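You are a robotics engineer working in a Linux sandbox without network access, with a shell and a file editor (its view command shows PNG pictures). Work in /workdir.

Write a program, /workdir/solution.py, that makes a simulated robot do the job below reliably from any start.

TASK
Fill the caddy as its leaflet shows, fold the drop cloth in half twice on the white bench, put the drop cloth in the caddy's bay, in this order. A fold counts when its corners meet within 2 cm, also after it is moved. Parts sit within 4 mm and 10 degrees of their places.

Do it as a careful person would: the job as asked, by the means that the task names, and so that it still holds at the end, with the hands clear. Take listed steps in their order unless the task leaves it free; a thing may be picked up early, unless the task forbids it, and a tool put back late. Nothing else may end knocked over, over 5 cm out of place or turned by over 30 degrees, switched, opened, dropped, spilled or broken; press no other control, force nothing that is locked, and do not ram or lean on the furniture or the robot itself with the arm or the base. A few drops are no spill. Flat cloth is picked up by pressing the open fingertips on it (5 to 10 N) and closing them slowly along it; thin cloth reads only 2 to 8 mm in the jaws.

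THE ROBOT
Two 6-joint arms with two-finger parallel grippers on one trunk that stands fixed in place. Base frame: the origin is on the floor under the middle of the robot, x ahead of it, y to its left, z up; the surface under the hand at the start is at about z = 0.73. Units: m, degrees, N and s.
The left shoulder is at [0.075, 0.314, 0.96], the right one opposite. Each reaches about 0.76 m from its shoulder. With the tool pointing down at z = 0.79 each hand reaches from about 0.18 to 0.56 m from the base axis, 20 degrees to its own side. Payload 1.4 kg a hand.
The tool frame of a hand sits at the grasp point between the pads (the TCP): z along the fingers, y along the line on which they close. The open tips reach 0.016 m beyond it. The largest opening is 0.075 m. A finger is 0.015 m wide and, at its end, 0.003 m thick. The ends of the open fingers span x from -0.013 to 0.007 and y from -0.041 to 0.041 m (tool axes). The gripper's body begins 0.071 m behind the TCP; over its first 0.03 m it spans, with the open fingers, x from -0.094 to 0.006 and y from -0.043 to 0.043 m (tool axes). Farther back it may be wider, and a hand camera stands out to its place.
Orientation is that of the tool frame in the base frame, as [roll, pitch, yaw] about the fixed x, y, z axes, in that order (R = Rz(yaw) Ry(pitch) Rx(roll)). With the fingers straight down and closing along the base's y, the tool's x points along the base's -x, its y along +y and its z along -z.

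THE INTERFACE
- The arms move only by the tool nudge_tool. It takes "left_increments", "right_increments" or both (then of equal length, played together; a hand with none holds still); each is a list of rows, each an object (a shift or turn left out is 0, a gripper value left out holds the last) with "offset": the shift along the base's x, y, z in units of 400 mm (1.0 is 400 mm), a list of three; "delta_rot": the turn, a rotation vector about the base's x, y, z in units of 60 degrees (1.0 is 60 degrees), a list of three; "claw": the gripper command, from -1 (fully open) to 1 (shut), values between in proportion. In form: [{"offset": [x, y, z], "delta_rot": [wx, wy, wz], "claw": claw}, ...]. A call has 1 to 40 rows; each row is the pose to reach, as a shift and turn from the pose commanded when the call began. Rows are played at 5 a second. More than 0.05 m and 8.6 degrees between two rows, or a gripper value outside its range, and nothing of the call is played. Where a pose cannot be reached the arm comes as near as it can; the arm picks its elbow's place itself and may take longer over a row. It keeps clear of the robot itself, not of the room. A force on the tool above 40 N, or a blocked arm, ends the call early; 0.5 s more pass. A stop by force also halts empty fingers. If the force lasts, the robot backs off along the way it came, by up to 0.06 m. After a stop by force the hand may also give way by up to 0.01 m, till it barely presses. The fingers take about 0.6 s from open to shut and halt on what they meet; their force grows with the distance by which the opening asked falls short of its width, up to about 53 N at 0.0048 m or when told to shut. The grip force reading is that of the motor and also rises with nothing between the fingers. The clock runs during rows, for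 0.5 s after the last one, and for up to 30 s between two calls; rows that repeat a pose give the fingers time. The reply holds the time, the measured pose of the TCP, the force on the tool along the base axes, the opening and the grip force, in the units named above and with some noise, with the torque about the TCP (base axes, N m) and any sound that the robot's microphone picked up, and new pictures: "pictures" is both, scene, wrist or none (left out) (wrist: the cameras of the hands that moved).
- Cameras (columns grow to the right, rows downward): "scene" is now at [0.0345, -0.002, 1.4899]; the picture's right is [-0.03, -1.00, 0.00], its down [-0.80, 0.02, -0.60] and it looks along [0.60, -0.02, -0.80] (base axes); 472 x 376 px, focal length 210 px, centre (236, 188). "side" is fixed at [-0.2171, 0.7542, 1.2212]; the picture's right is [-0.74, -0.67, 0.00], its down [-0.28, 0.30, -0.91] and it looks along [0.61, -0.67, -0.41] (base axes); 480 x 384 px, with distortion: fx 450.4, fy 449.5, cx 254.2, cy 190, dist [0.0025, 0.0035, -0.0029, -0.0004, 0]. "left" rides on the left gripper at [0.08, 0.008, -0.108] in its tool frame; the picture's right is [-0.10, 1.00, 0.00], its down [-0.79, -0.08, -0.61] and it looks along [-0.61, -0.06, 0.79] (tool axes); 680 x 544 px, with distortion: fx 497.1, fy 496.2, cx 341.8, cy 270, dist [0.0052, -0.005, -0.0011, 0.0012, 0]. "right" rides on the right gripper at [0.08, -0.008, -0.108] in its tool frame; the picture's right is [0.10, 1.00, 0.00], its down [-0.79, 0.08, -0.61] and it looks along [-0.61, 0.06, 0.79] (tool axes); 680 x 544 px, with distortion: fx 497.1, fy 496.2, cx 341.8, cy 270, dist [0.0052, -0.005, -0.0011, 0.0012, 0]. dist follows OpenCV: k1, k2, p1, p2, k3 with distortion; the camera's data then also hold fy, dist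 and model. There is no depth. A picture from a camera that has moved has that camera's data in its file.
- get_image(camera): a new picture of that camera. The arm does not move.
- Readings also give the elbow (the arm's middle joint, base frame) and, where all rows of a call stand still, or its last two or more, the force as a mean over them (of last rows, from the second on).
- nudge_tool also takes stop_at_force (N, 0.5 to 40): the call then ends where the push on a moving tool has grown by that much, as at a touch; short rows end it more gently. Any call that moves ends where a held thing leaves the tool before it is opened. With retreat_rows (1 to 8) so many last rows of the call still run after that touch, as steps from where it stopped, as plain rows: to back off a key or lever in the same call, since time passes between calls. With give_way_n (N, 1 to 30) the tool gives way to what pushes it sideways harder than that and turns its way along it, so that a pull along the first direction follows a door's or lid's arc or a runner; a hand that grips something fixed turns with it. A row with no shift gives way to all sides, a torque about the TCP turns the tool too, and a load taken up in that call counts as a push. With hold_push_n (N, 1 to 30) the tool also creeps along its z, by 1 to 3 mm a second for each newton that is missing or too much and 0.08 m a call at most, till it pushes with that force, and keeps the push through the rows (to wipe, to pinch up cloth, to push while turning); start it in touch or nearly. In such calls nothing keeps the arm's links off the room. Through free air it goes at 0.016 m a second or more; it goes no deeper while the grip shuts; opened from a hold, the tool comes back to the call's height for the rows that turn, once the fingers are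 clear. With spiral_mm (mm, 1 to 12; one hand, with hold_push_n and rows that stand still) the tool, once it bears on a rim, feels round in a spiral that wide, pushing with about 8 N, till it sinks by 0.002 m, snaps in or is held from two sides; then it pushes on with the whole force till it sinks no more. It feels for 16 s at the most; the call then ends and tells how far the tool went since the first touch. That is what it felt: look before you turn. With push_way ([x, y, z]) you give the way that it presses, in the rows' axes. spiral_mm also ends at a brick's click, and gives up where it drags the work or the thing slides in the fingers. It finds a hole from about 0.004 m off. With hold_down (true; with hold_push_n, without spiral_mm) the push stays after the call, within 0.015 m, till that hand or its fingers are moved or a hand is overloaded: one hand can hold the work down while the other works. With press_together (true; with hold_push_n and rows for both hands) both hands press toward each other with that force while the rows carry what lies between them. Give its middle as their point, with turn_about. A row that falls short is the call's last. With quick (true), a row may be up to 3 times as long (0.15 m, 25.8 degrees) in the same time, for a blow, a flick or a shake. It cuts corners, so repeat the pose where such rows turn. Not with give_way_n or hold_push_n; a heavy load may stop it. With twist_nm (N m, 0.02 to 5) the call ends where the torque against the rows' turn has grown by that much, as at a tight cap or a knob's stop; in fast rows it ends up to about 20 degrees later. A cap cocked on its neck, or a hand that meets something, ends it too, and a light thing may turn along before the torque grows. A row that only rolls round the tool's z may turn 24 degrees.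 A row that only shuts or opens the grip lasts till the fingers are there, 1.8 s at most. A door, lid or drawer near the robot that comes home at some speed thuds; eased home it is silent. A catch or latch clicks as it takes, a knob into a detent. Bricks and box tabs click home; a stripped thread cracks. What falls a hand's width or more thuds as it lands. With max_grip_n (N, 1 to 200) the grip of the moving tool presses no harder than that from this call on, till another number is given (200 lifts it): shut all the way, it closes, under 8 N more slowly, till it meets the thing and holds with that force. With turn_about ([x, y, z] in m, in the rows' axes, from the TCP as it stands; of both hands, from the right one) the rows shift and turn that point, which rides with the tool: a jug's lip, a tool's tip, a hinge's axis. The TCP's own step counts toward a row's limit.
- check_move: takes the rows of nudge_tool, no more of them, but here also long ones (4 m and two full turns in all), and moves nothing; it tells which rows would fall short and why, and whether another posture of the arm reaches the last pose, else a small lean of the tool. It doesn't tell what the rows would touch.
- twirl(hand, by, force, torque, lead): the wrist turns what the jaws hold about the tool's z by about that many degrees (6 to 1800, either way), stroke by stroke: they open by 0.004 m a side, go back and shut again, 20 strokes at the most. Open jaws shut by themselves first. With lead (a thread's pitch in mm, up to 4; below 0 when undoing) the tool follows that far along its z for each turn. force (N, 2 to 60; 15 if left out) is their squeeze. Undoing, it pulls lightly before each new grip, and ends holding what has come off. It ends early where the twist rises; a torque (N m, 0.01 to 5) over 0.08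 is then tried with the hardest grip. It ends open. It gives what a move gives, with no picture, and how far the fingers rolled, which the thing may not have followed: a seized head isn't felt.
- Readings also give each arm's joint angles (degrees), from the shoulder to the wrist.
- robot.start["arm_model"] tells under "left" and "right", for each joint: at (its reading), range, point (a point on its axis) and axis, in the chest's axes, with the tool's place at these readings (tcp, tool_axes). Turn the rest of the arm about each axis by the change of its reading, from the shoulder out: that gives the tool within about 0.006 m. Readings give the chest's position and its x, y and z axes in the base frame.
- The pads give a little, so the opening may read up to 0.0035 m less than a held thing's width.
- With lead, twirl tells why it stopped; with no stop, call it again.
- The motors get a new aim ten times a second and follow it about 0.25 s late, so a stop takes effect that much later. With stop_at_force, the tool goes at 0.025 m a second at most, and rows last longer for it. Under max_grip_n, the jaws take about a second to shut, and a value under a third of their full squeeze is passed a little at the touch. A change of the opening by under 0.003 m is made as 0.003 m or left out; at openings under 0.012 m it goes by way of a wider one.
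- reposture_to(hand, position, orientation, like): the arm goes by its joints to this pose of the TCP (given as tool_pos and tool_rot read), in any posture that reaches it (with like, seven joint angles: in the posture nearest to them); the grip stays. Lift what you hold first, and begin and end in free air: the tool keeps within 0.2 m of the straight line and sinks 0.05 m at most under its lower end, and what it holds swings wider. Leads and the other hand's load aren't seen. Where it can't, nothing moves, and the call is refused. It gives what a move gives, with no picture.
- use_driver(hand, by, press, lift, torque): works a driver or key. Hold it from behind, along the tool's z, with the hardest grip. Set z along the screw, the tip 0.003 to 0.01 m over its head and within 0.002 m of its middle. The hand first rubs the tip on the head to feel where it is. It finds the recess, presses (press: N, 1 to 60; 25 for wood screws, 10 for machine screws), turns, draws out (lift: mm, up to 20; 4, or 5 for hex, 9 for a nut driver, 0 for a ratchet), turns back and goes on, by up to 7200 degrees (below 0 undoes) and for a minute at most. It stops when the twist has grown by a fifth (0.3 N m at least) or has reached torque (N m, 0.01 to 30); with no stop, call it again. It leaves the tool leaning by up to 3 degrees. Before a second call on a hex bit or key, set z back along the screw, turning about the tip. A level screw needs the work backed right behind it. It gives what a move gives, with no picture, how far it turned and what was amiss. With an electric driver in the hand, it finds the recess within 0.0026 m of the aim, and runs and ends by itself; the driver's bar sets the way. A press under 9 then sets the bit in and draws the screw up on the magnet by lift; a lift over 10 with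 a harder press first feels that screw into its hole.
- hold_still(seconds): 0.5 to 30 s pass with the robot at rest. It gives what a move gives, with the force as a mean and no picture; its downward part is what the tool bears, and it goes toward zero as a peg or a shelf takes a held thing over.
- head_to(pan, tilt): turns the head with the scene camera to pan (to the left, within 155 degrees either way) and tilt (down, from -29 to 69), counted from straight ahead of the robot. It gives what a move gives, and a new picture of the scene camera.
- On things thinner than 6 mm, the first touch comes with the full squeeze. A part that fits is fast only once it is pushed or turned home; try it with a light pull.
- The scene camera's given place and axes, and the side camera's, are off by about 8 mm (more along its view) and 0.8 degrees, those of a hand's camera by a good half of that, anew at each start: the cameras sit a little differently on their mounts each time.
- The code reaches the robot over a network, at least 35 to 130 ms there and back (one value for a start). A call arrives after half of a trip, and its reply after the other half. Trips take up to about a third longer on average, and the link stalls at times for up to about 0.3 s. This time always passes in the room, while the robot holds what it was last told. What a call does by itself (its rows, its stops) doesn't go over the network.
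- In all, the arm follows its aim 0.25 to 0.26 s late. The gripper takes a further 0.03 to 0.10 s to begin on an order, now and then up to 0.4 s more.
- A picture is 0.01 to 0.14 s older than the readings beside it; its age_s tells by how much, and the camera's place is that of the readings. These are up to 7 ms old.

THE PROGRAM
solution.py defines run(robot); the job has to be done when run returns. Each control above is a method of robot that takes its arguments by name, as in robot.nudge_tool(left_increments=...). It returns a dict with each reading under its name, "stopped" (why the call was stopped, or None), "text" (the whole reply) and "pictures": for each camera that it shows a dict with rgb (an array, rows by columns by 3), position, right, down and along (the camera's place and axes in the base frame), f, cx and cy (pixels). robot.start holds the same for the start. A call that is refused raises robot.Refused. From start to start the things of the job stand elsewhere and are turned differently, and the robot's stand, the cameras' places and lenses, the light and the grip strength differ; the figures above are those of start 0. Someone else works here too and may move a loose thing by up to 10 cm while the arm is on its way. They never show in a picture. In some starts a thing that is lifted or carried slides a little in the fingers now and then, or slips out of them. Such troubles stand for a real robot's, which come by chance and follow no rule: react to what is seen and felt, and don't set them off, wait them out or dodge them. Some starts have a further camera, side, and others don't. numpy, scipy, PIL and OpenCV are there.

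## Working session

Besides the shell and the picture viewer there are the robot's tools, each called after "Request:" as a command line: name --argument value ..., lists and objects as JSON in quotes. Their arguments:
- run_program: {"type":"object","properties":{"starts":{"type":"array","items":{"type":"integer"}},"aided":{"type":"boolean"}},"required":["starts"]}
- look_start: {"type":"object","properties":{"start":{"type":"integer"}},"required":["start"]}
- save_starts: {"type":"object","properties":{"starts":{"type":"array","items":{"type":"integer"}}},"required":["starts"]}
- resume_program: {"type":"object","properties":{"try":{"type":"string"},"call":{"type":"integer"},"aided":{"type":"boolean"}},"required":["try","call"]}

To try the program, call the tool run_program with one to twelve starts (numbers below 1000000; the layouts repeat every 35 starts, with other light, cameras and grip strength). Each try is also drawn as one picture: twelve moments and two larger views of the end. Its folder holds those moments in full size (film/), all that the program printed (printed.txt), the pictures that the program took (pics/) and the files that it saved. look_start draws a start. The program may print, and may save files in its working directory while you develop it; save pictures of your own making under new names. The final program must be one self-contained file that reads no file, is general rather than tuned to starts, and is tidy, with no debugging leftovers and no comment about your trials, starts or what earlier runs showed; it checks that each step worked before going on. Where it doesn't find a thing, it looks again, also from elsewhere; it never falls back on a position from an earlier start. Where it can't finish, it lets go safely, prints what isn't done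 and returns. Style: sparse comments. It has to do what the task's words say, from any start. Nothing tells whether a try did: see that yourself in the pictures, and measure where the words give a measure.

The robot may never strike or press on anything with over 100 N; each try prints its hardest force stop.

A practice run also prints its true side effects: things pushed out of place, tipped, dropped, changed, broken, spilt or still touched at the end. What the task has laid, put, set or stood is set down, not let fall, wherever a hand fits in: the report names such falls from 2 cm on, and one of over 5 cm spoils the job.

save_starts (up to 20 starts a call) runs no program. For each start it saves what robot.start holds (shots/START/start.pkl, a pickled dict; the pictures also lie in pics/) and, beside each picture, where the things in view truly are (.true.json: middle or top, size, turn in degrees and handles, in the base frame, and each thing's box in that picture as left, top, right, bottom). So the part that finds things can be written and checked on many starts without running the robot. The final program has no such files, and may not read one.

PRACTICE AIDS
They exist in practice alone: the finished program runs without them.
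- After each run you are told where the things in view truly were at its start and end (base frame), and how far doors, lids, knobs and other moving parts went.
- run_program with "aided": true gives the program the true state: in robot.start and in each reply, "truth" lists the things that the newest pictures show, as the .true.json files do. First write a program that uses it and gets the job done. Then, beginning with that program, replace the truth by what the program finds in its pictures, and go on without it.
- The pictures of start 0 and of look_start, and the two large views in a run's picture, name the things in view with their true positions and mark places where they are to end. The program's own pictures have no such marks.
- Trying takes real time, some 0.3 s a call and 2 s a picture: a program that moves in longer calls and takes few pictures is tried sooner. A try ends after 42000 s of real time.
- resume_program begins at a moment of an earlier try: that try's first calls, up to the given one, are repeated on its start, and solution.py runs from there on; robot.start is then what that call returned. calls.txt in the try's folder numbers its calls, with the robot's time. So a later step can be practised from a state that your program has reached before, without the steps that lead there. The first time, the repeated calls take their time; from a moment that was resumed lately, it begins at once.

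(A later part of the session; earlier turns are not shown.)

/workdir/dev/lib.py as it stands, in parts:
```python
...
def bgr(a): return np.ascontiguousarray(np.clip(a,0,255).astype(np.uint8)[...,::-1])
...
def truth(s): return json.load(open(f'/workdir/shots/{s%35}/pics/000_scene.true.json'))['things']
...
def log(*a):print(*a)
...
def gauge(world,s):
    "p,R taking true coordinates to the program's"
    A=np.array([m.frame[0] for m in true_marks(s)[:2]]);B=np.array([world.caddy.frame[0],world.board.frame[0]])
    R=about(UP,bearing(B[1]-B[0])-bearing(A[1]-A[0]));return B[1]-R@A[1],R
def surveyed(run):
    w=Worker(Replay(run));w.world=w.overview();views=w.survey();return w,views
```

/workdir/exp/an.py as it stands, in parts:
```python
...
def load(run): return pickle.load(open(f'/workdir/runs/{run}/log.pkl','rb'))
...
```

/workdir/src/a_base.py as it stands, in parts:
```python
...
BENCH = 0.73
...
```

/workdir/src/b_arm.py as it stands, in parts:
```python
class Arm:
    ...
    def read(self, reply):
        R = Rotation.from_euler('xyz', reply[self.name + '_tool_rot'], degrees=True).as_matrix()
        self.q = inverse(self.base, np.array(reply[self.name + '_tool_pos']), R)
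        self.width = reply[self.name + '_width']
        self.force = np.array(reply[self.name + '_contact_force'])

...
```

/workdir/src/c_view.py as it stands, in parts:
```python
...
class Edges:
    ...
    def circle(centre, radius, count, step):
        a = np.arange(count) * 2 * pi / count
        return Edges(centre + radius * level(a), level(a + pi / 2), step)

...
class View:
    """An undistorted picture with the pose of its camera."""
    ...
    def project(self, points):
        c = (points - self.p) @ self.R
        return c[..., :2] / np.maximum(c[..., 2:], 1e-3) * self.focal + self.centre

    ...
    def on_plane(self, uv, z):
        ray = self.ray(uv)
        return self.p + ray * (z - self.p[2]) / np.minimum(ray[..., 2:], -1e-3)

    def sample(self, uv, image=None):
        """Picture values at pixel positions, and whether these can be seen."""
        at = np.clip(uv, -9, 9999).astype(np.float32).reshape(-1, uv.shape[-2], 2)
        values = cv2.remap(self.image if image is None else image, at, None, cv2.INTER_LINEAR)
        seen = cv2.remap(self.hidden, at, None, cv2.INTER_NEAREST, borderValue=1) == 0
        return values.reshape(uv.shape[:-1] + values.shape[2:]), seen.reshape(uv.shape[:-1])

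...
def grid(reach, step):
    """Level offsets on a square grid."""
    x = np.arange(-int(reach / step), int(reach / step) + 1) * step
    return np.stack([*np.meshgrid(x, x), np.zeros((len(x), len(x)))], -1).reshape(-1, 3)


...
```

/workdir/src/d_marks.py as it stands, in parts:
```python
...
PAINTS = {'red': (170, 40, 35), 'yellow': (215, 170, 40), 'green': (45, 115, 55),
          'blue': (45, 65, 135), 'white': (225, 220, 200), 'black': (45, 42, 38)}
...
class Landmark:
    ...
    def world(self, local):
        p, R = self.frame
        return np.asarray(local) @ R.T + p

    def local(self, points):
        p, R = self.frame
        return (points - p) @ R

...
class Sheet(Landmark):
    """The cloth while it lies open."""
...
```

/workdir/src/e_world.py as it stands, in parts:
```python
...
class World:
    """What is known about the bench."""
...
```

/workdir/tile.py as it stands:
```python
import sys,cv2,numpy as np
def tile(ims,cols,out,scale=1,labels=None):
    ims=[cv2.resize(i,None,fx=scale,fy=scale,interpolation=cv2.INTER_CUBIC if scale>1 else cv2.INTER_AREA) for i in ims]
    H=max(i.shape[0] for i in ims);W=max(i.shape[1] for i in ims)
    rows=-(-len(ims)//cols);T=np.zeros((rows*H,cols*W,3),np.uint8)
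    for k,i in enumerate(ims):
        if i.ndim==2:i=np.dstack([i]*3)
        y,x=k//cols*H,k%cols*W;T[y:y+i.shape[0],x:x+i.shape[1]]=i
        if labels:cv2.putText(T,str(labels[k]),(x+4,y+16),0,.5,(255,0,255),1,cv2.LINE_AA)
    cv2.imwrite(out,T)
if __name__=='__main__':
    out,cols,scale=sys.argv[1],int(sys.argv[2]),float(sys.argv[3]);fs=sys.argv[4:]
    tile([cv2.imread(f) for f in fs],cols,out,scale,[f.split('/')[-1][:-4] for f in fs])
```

View /workdir/start0/pics/000_side.png

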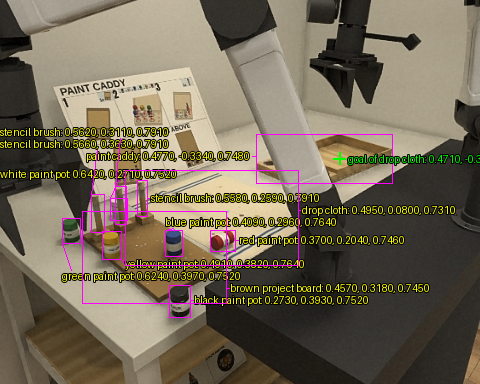

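View /workdir/start0/pics/000_scene.png

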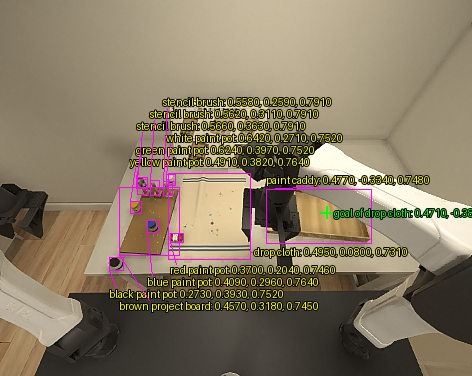

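```bash
cd /workdir && cat > /tmp/mkviews.py <<'EOF'
exec(open('/workdir/dev/lib.py').read())
import pickle
for s in map(int,sys.argv[1:]):
    w,views=surveyed(f'005_start{s}')
    p,R=gauge(w.world,s)
    T=[]
    for t in truth(s):
        if 'pot' in t['name'] or 'brush' in t['name']: T.append(t)
    d=dict(views=[dict(p=v.p,R=v.R,focal=v.focal,centre=v.centre,image=v.image.astype(np.float16),hidden=v.hidden,arm=v.arm.name,q=v.q+v.play,width=v.width) for v in views],marks=[m.place for m in (w.world.caddy,w.world.board,w.world.sheet)],gauge=(p,R),truth=T)
    pickle.dump(d,open(f'/workdir/v/sv{s}.pkl','wb')); print(s,flush=True)
EOF
export OMP_NUM_THREADS=1; ls v | head; (python /tmp/mkviews.py 0 1 2 3 4 5 &  python /tmp/mkviews.py 6 7 9 12 13 16; wait); python - <<'EOF'
import json
for t in json.load(open('/workdir/shots/0/pics/000_scene.true.json'))['things']: print(t)
EOF
```

```text
a.png
ortho-0.02.png
ortho-0.026.png
ortho0.01.png
ortho0.png
scene_a.png
scene_b.png
scene_c.png
side0.png
t.png
0
6
1
7
2
9
12
3
4
13
5
{'name': 'paint caddy', 'centre': [0.477, -0.334, 0.748], 'size': [0.21, 0.376, 0.036], 'yaw': 174.0, 'tilt': 0, 'foot_top_z': [0.73, 0.766], 'box': [266, 189, 371, 243]}
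{'name': 'red paint pot', 'centre': [0.37, 0.204, 0.746], 'size': [0.03, 0.03, 0.044], 'yaw': 5.0, 'tilt': 92, 'foot_top_z': [0.726, 0.766], 'box': [170, 233, 183, 242]}
{'name': 'yellow paint pot', 'centre': [0.491, 0.382, 0.764], 'size': [0.03, 0.03, 0.044], 'yaw': -98.0, 'tilt': 0, 'foot_top_z': [0.742, 0.786], 'box': [130, 201, 141, 213]}
{'name': 'green paint pot', 'centre': [0.624, 0.397, 0.752], 'size': [0.03, 0.03, 0.044], 'yaw': -158.0, 'tilt': 0, 'foot_top_z': [0.73, 0.774], 'box': [136, 177, 147, 188]}
{'name': 'blue paint pot', 'centre': [0.409, 0.296, 0.764], 'size': [0.03, 0.03, 0.044], 'yaw': 72.0, 'tilt': 0, 'foot_top_z': [0.742, 0.786], 'box': [147, 220, 158, 232]}
{'name': 'white paint pot', 'centre': [0.642, 0.271, 0.752], 'size': [0.03, 0.03, 0.044], 'yaw': -72.0, 'tilt': 0, 'foot_top_z': [0.73, 0.774], 'box': [166, 174, 175, 185]}
{'name': 'black paint pot', 'centre': [0.273, 0.393, 0.752], 'size': [0.03, 0.03, 0.044], 'yaw': -167.0, 'tilt': 0, 'foot_top_z': [0.73, 0.774], 'box': [109, 257, 123, 270]}
{'name': 'stencil brush', 'centre': [0.566, 0.363, 0.791], 'size': [0.015, 0.015, 0.098], 'yaw': -94.0, 'tilt': 0, 'foot_top_z': [0.742, 0.84], 'box': [137, 179, 147, 194]}
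{'name': 'stencil brush', 'centre': [0.562, 0.311, 0.791], 'size': [0.015, 0.015, 0.098], 'yaw': -94.0, 'tilt': 0, 'foot_top_z': [0.742, 0.84], 'box': [150, 180, 159, 195]}
{'name': 'stencil brush', 'centre': [0.558, 0.259, 0.791], 'size': [0.015, 0.015, 0.098], 'yaw': -94.0, 'tilt': 0, 'foot_top_z': [0.742, 0.84], 'box': [163, 181, 172, 195]}
{'name': 'drop cloth', 'centre': [0.495, 0.08, 0.731], 'corners': [[0.693, 0.225, 0.731], [0.296, 0.226, 0.731], [0.297, -0.068, 0.731], [0.693, -0.066, 0.731]], 'top_z': 0.741, 'own_corners': [[0.296, 0.226, 0.731], [0.297, -0.068, 0.731], [0.693, -0.066, 0.731], [0.693, 0.225, 0.731]], 'lies_open': 0.99, 'box': [168, 173, 250, 259]}
{'name': 'white bench', 'top': [0.595, -0.17, 0.73], 'size': [1.33, 0.68], 'yaw': -90.0}
{'name': "caddy's bay", 'top': [0.471, -0.388, 0.736], 'size': [0.2, 0.256], 'yaw': 174.0}
{'name': 'brown project board', 'centre': [0.457, 0.318, 0.745], 'size': [0.15, 0.29, 0.03], 'yaw': -94.0, 'tilt': 0, 'foot_top_z': [0.73, 0.76], 'box': [119, 187, 179, 255]}Traceback (most recent call last):
  File "/tmp/mkviews.py", line 4, in <module>
    w,views=surveyed(f'005_start{s}')
            ~~~~~~~~^^^^^^^^^^^^^^^^^
  File "<string>", line 51, in surveyed
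  File "/workdir/src/f_hands.py", line 93, in survey
    self.move({arm: arm.arc(pose) for arm, pose in goals.items()}, rest=1, pictures='wrist')
    ~~~~~~~~~^^^^^^^^^^^^^^^^^^^^^^^^^^^^^^^^^^^^^^^^^^^^^^^^^^^^^^^^^^^^^^^^^^^^^^^^^^^^^^^
  File "/workdir/src/b_arm.py", line 172, in move
    done = self.send(aims, openings, **options)
  File "/workdir/src/b_arm.py", line 150, in send
    reply = self.call('nudge_tool', **arguments)
  File "/workdir/src/b_arm.py", line 121, in call
    self.reply = getattr(self.robot, control)(**arguments)
                 ~~~~~~~~~~~~~~~~~~~~~~~~~~~~^^^^^^^^^^^^^
  File "<string>", line 39, in call
EndOfLog: 3 wanted nudge_tool
```

```bash
cd /workdir && cat >> dev/lib.py <<'EOF'
def saved(s):
    "world, views, true parts of a stored survey"
    d=pickle.load(open(f'/workdir/v/sv{s}.pkl','rb'));views=[]
    for e in d['views']:
        v=View.__new__(View);v.__dict__.update(e);v.image=v.image.astype(np.float32);v.blurs={};v.name=v.arm;views.append(v)
    p,R=d['gauge'];T={}
    for t in d['truth']:
        if 'pot' in t['name']:T[t['name'].split()[0]]=(R@np.array(t['centre'])+p,t['tilt'],t['yaw'])
    return World(*(k(p) for k,p in zip((Caddy,Board,Sheet),d['marks']))),views,T
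EOF
cat > /tmp/a.py <<'EOF'
exec(open('/workdir/dev/lib.py').read())
s=int(sys.argv[1]);W,views,T=saved(s)
ims=[bgr(v.image[:440]) for v in views if v.name=='left'][:6]
cv2.imwrite('/tmp/s.png',np.vstack([np.hstack(ims[i:i+2]) for i in (0,2,4)]))
for k,v in T.items():print(k,v)
EOF
python /tmp/a.py 0
```

```text
red (array([0.3736, 0.2117, 0.746 ]), 92, 5.0)
yellow (array([0.4948, 0.3896, 0.764 ]), 0, -98.0)
green (array([0.6279, 0.4044, 0.752 ]), 0, -158.0)
blue (array([0.4127, 0.3037, 0.764 ]), 0, 72.0)
white (array([0.6457, 0.2784, 0.752 ]), 0, -72.0)
black (array([0.2769, 0.4008, 0.752 ]), 0, -167.0)
```

View /tmp/s.png

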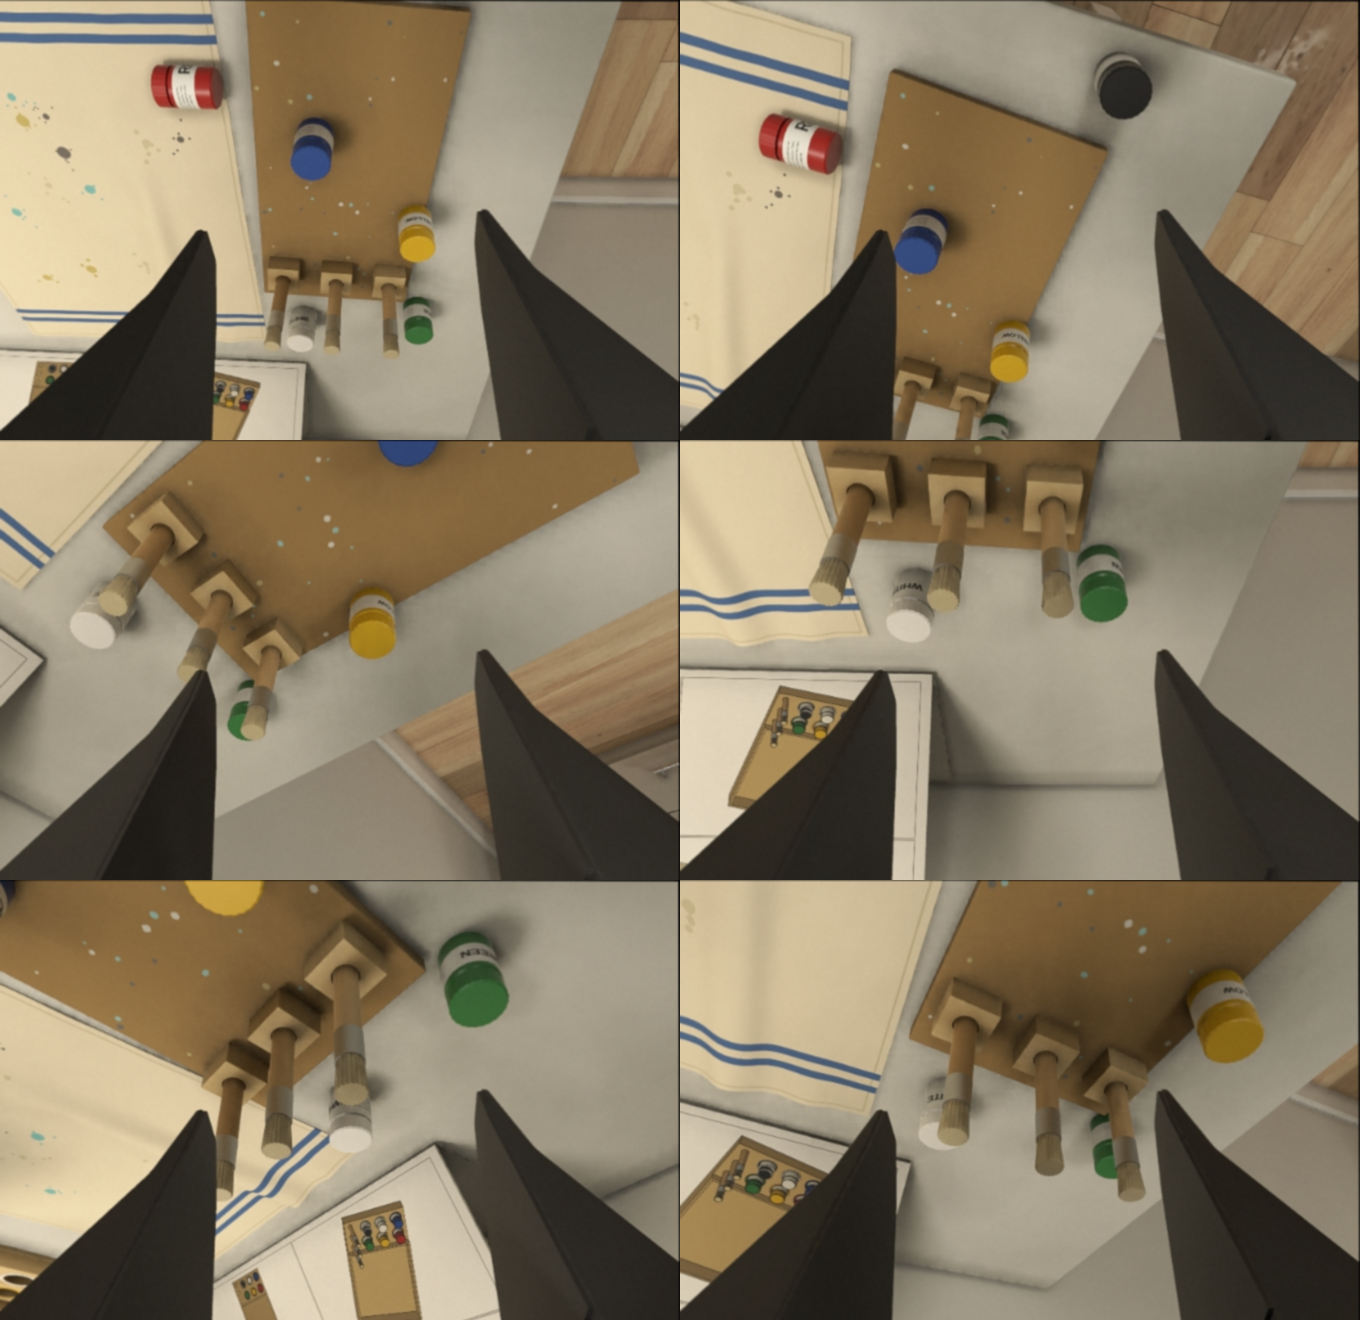

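```bash
cd /workdir && cat > /tmp/a.py <<'EOF'
exec(open('/workdir/dev/lib.py').read())
rows=[]
for s in (0,1,2,3,4,5,6,7,9,12,13):
    W,views,T=saved(s);row=[]
    for c in PAINTS:
        ims=[]
        if c in T:
            p=T[c][0];o=[]
            for v in views:
                uv=v.project(p[None]);d=norm(p-v.p);seen=v.sample(v.project(p+grid(.02,.02)))[1].all()
                if seen and (p-v.p)@v.R[:,2]>0:o.append((d,v,uv[0]))
            o.sort(key=lambda e:e[0])
            for d,v,uv in (o[:1]+o[-1:] if o else []):
                r=.034*497/d;M=np.array([[2*r/110,0,uv[0]-r],[0,2*r/110,uv[1]-r]]);ims.append(cv2.warpAffine(bgr(v.image),M,(110,110),flags=cv2.WARP_INVERSE_MAP|cv2.INTER_CUBIC))
            cv2.putText(ims[0],f'{s} n{len(o)} t{T[c][1]}',(1,10),0,.35,(255,0,255),1) if ims else 0
        row+=ims+[np.zeros((110,110,3),np.uint8)]*(2-len(ims))
    rows.append(np.hstack(row))
cv2.imwrite('/tmp/s.png',np.vstack(rows))
EOF
python /tmp/a.py
```

```text
(no output)
```

View /tmp/s.png

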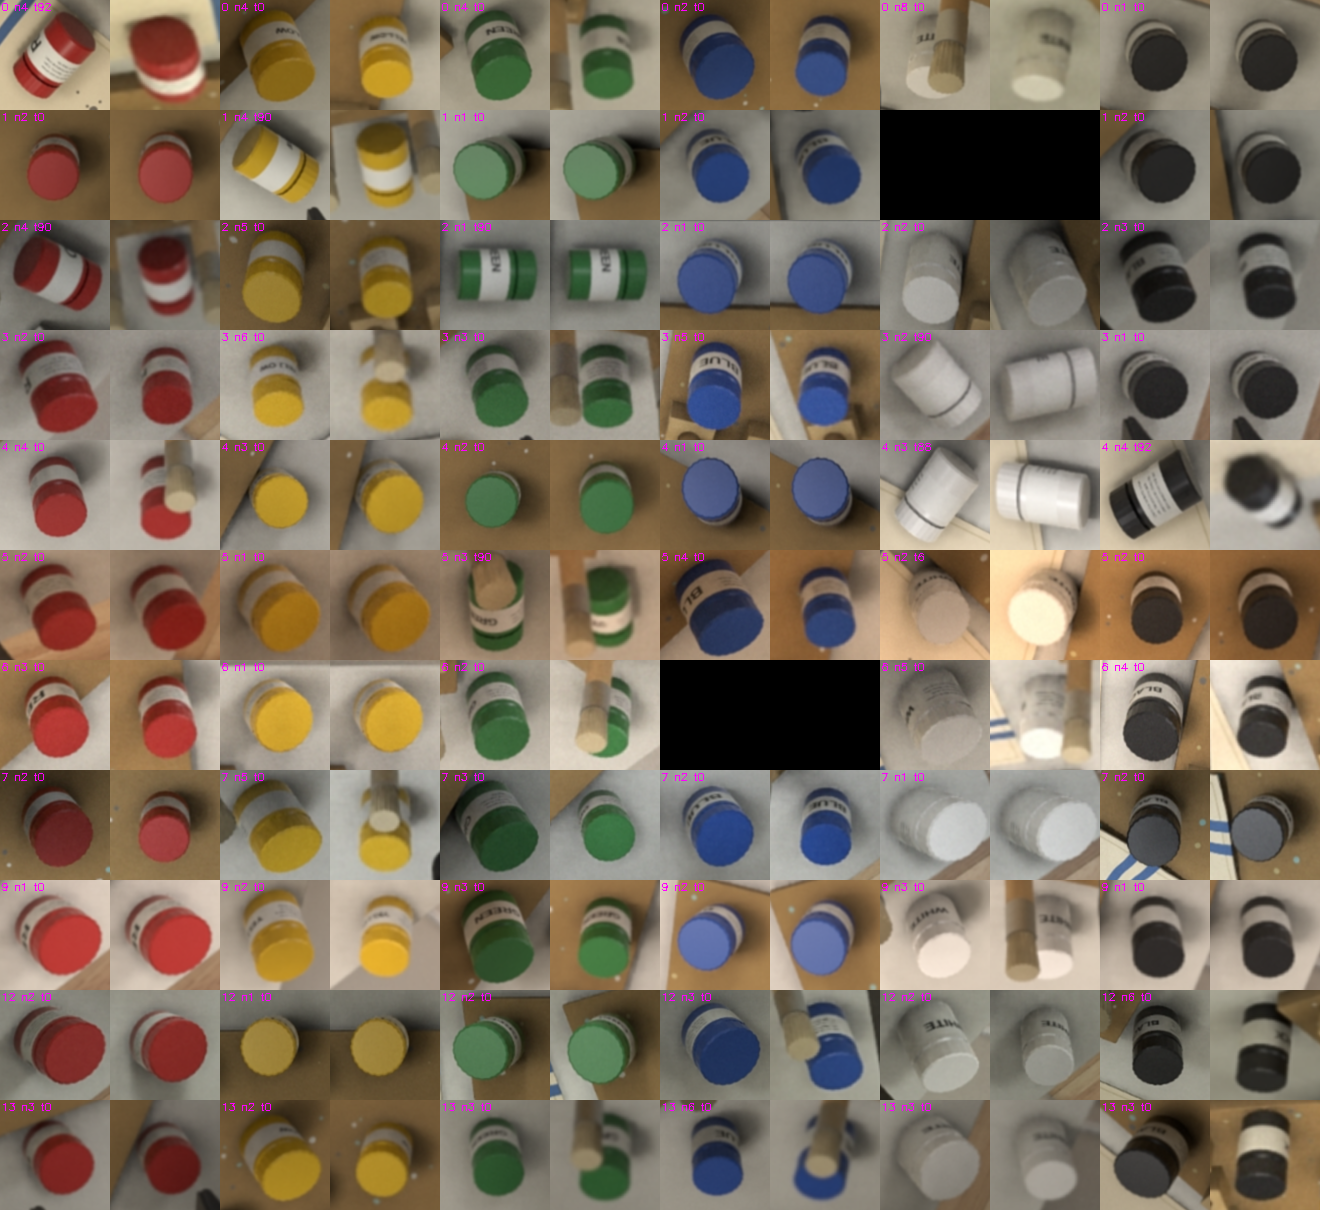

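```bash
cd /workdir && cat > /tmp/a.py <<'EOF'
exec(open('/workdir/dev/lib.py').read())
def region(W,P):
    b,s,c=W.board.local(P),W.sheet.local(P),W.caddy.local(P)
    k=np.zeros(len(P),int)
    k[(np.abs(s[:,:2])<Sheet.HALF).all(1)]=1;k[(np.abs(b[:,:2])<(.075,.145)).all(1)]=2;k[(np.abs(c[:,:2])<(.105,.188)).all(1)]=3
    k[(np.abs(s[:,0])>.22)|(s[:,1]>.38)]=-1
    return k
uv=np.stack(np.meshgrid(np.arange(10,680,12.),np.arange(10,430,12.)),-1).reshape(-1,2)
rat={1:[],2:[],3:[]};cols={c:[] for c in PAINTS};bg=[]
for s in (0,1,2,3,4,5,6,7,9,12,13):
    W,views,T=saved(s);mine={1:[],2:[],3:[]};B={'left':[],'right':[]}
    for v in views:
        c,seen=v.sample(uv);k=region(W,v.on_plane(uv,BENCH));k[~seen]=-1
        if (k==0).sum()<60:continue
        b=np.median(c[k==0],0);B[v.name].append(b)
        for j in rat:
            if (k==j).sum()>60:mine[j].append(np.median(c[k==j],0)/b)
        for name,(p,t,y) in T.items():
            if t<20:
                x,sn=v.sample(v.project(p+[0,0,.022]+grid(.006,.006)))
                if sn.all() and (p-v.p)@v.R[:,2]>0:cols[name].append(np.median(x,0)/b)
        bg.append((c/b)[k>=0][::20])
    print(s,*[np.median(B[h],0).round() for h in B],*[np.median(mine[j],0).round(2) for j in rat])
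im=np.full((700,1400,3),255,np.uint8)
def xy(c):
    l=np.log(c+.04);return (l[...,0]-l[...,1]),((l[...,0]+l[...,1])/2-l[...,2]),l.mean(-1)
def put(c,col,r):
    a,b,l=xy(c)
    for x,y,z in zip(a,b,l):
        cv2.circle(im,(int(250+x*250),int(400-y*230)),r,col,-1);cv2.circle(im,(int(1200+z*230),int(400-y*230)),r,col,-1)
put(np.vstack(bg),(190,190,190),1)
for n in cols:put(np.array(cols[n]),{'white':(255,0,255)}.get(n,PAINTS[n][::-1]),3)
for t in np.arange(-2,2,.5):cv2.putText(im,str(t),(int(250+t*250),690),0,.4,0);cv2.putText(im,str(t),(int(1200+t*230),675),0,.4,0);cv2.putText(im,str(t),(0,int(400-t*230)),0,.4,0)
cv2.imwrite('/tmp/s.png',im)
EOF
python /tmp/a.py
```

```text
0 [162. 154. 135.] [200. 194. 165.] [1.17 1.13 1.04] [0.76 0.62 0.43] [0.75 0.65 0.48]
1 [161. 155. 140.] [205. 188. 168.] [1.3  1.27 1.18] [0.74 0.61 0.42] [0.89 0.78 0.6 ]
2 [129. 127. 118.] [175. 169. 157.] [1.31 1.26 1.16] [0.78 0.63 0.43] [0.8  0.69 0.53]
3 [165. 158. 146.] [216. 202. 184.] [1.22 1.2  1.2 ] [0.84 0.69 0.48] [0.8  0.71 0.53]
4 [184. 178. 167.] [194. 187. 177.] [1.23 1.18 1.09] [0.73 0.6  0.41] [0.86 0.76 0.58]
5 [193. 164. 136.] [227. 212. 189.] [1.15 1.21 1.12] [0.76 0.63 0.45] [0.65 0.55 0.41]
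6 [208. 197. 183.] [205. 191. 172.] [1.13 1.15 1.06] [0.81 0.66 0.46] [0.79 0.68 0.51]
7 [161. 160. 153.] [184. 180. 168.] [1.19 1.16 1.08] [0.82 0.66 0.46] [0.76 0.67 0.52]
9 [202. 187. 171.] [204. 195. 181.] [1.2  1.2  1.14] [0.81 0.68 0.47] [0.84 0.73 0.56]
12 [134. 133. 120.] [166. 163. 145.] [1.29 1.23 1.16] [0.73 0.6  0.41] [0.85 0.73 0.55]
13 [141. 136. 125.] [216. 208. 188.] [1.21 1.19 1.1 ] [0.76 0.64 0.44] [0.74 0.64 0.48]
```

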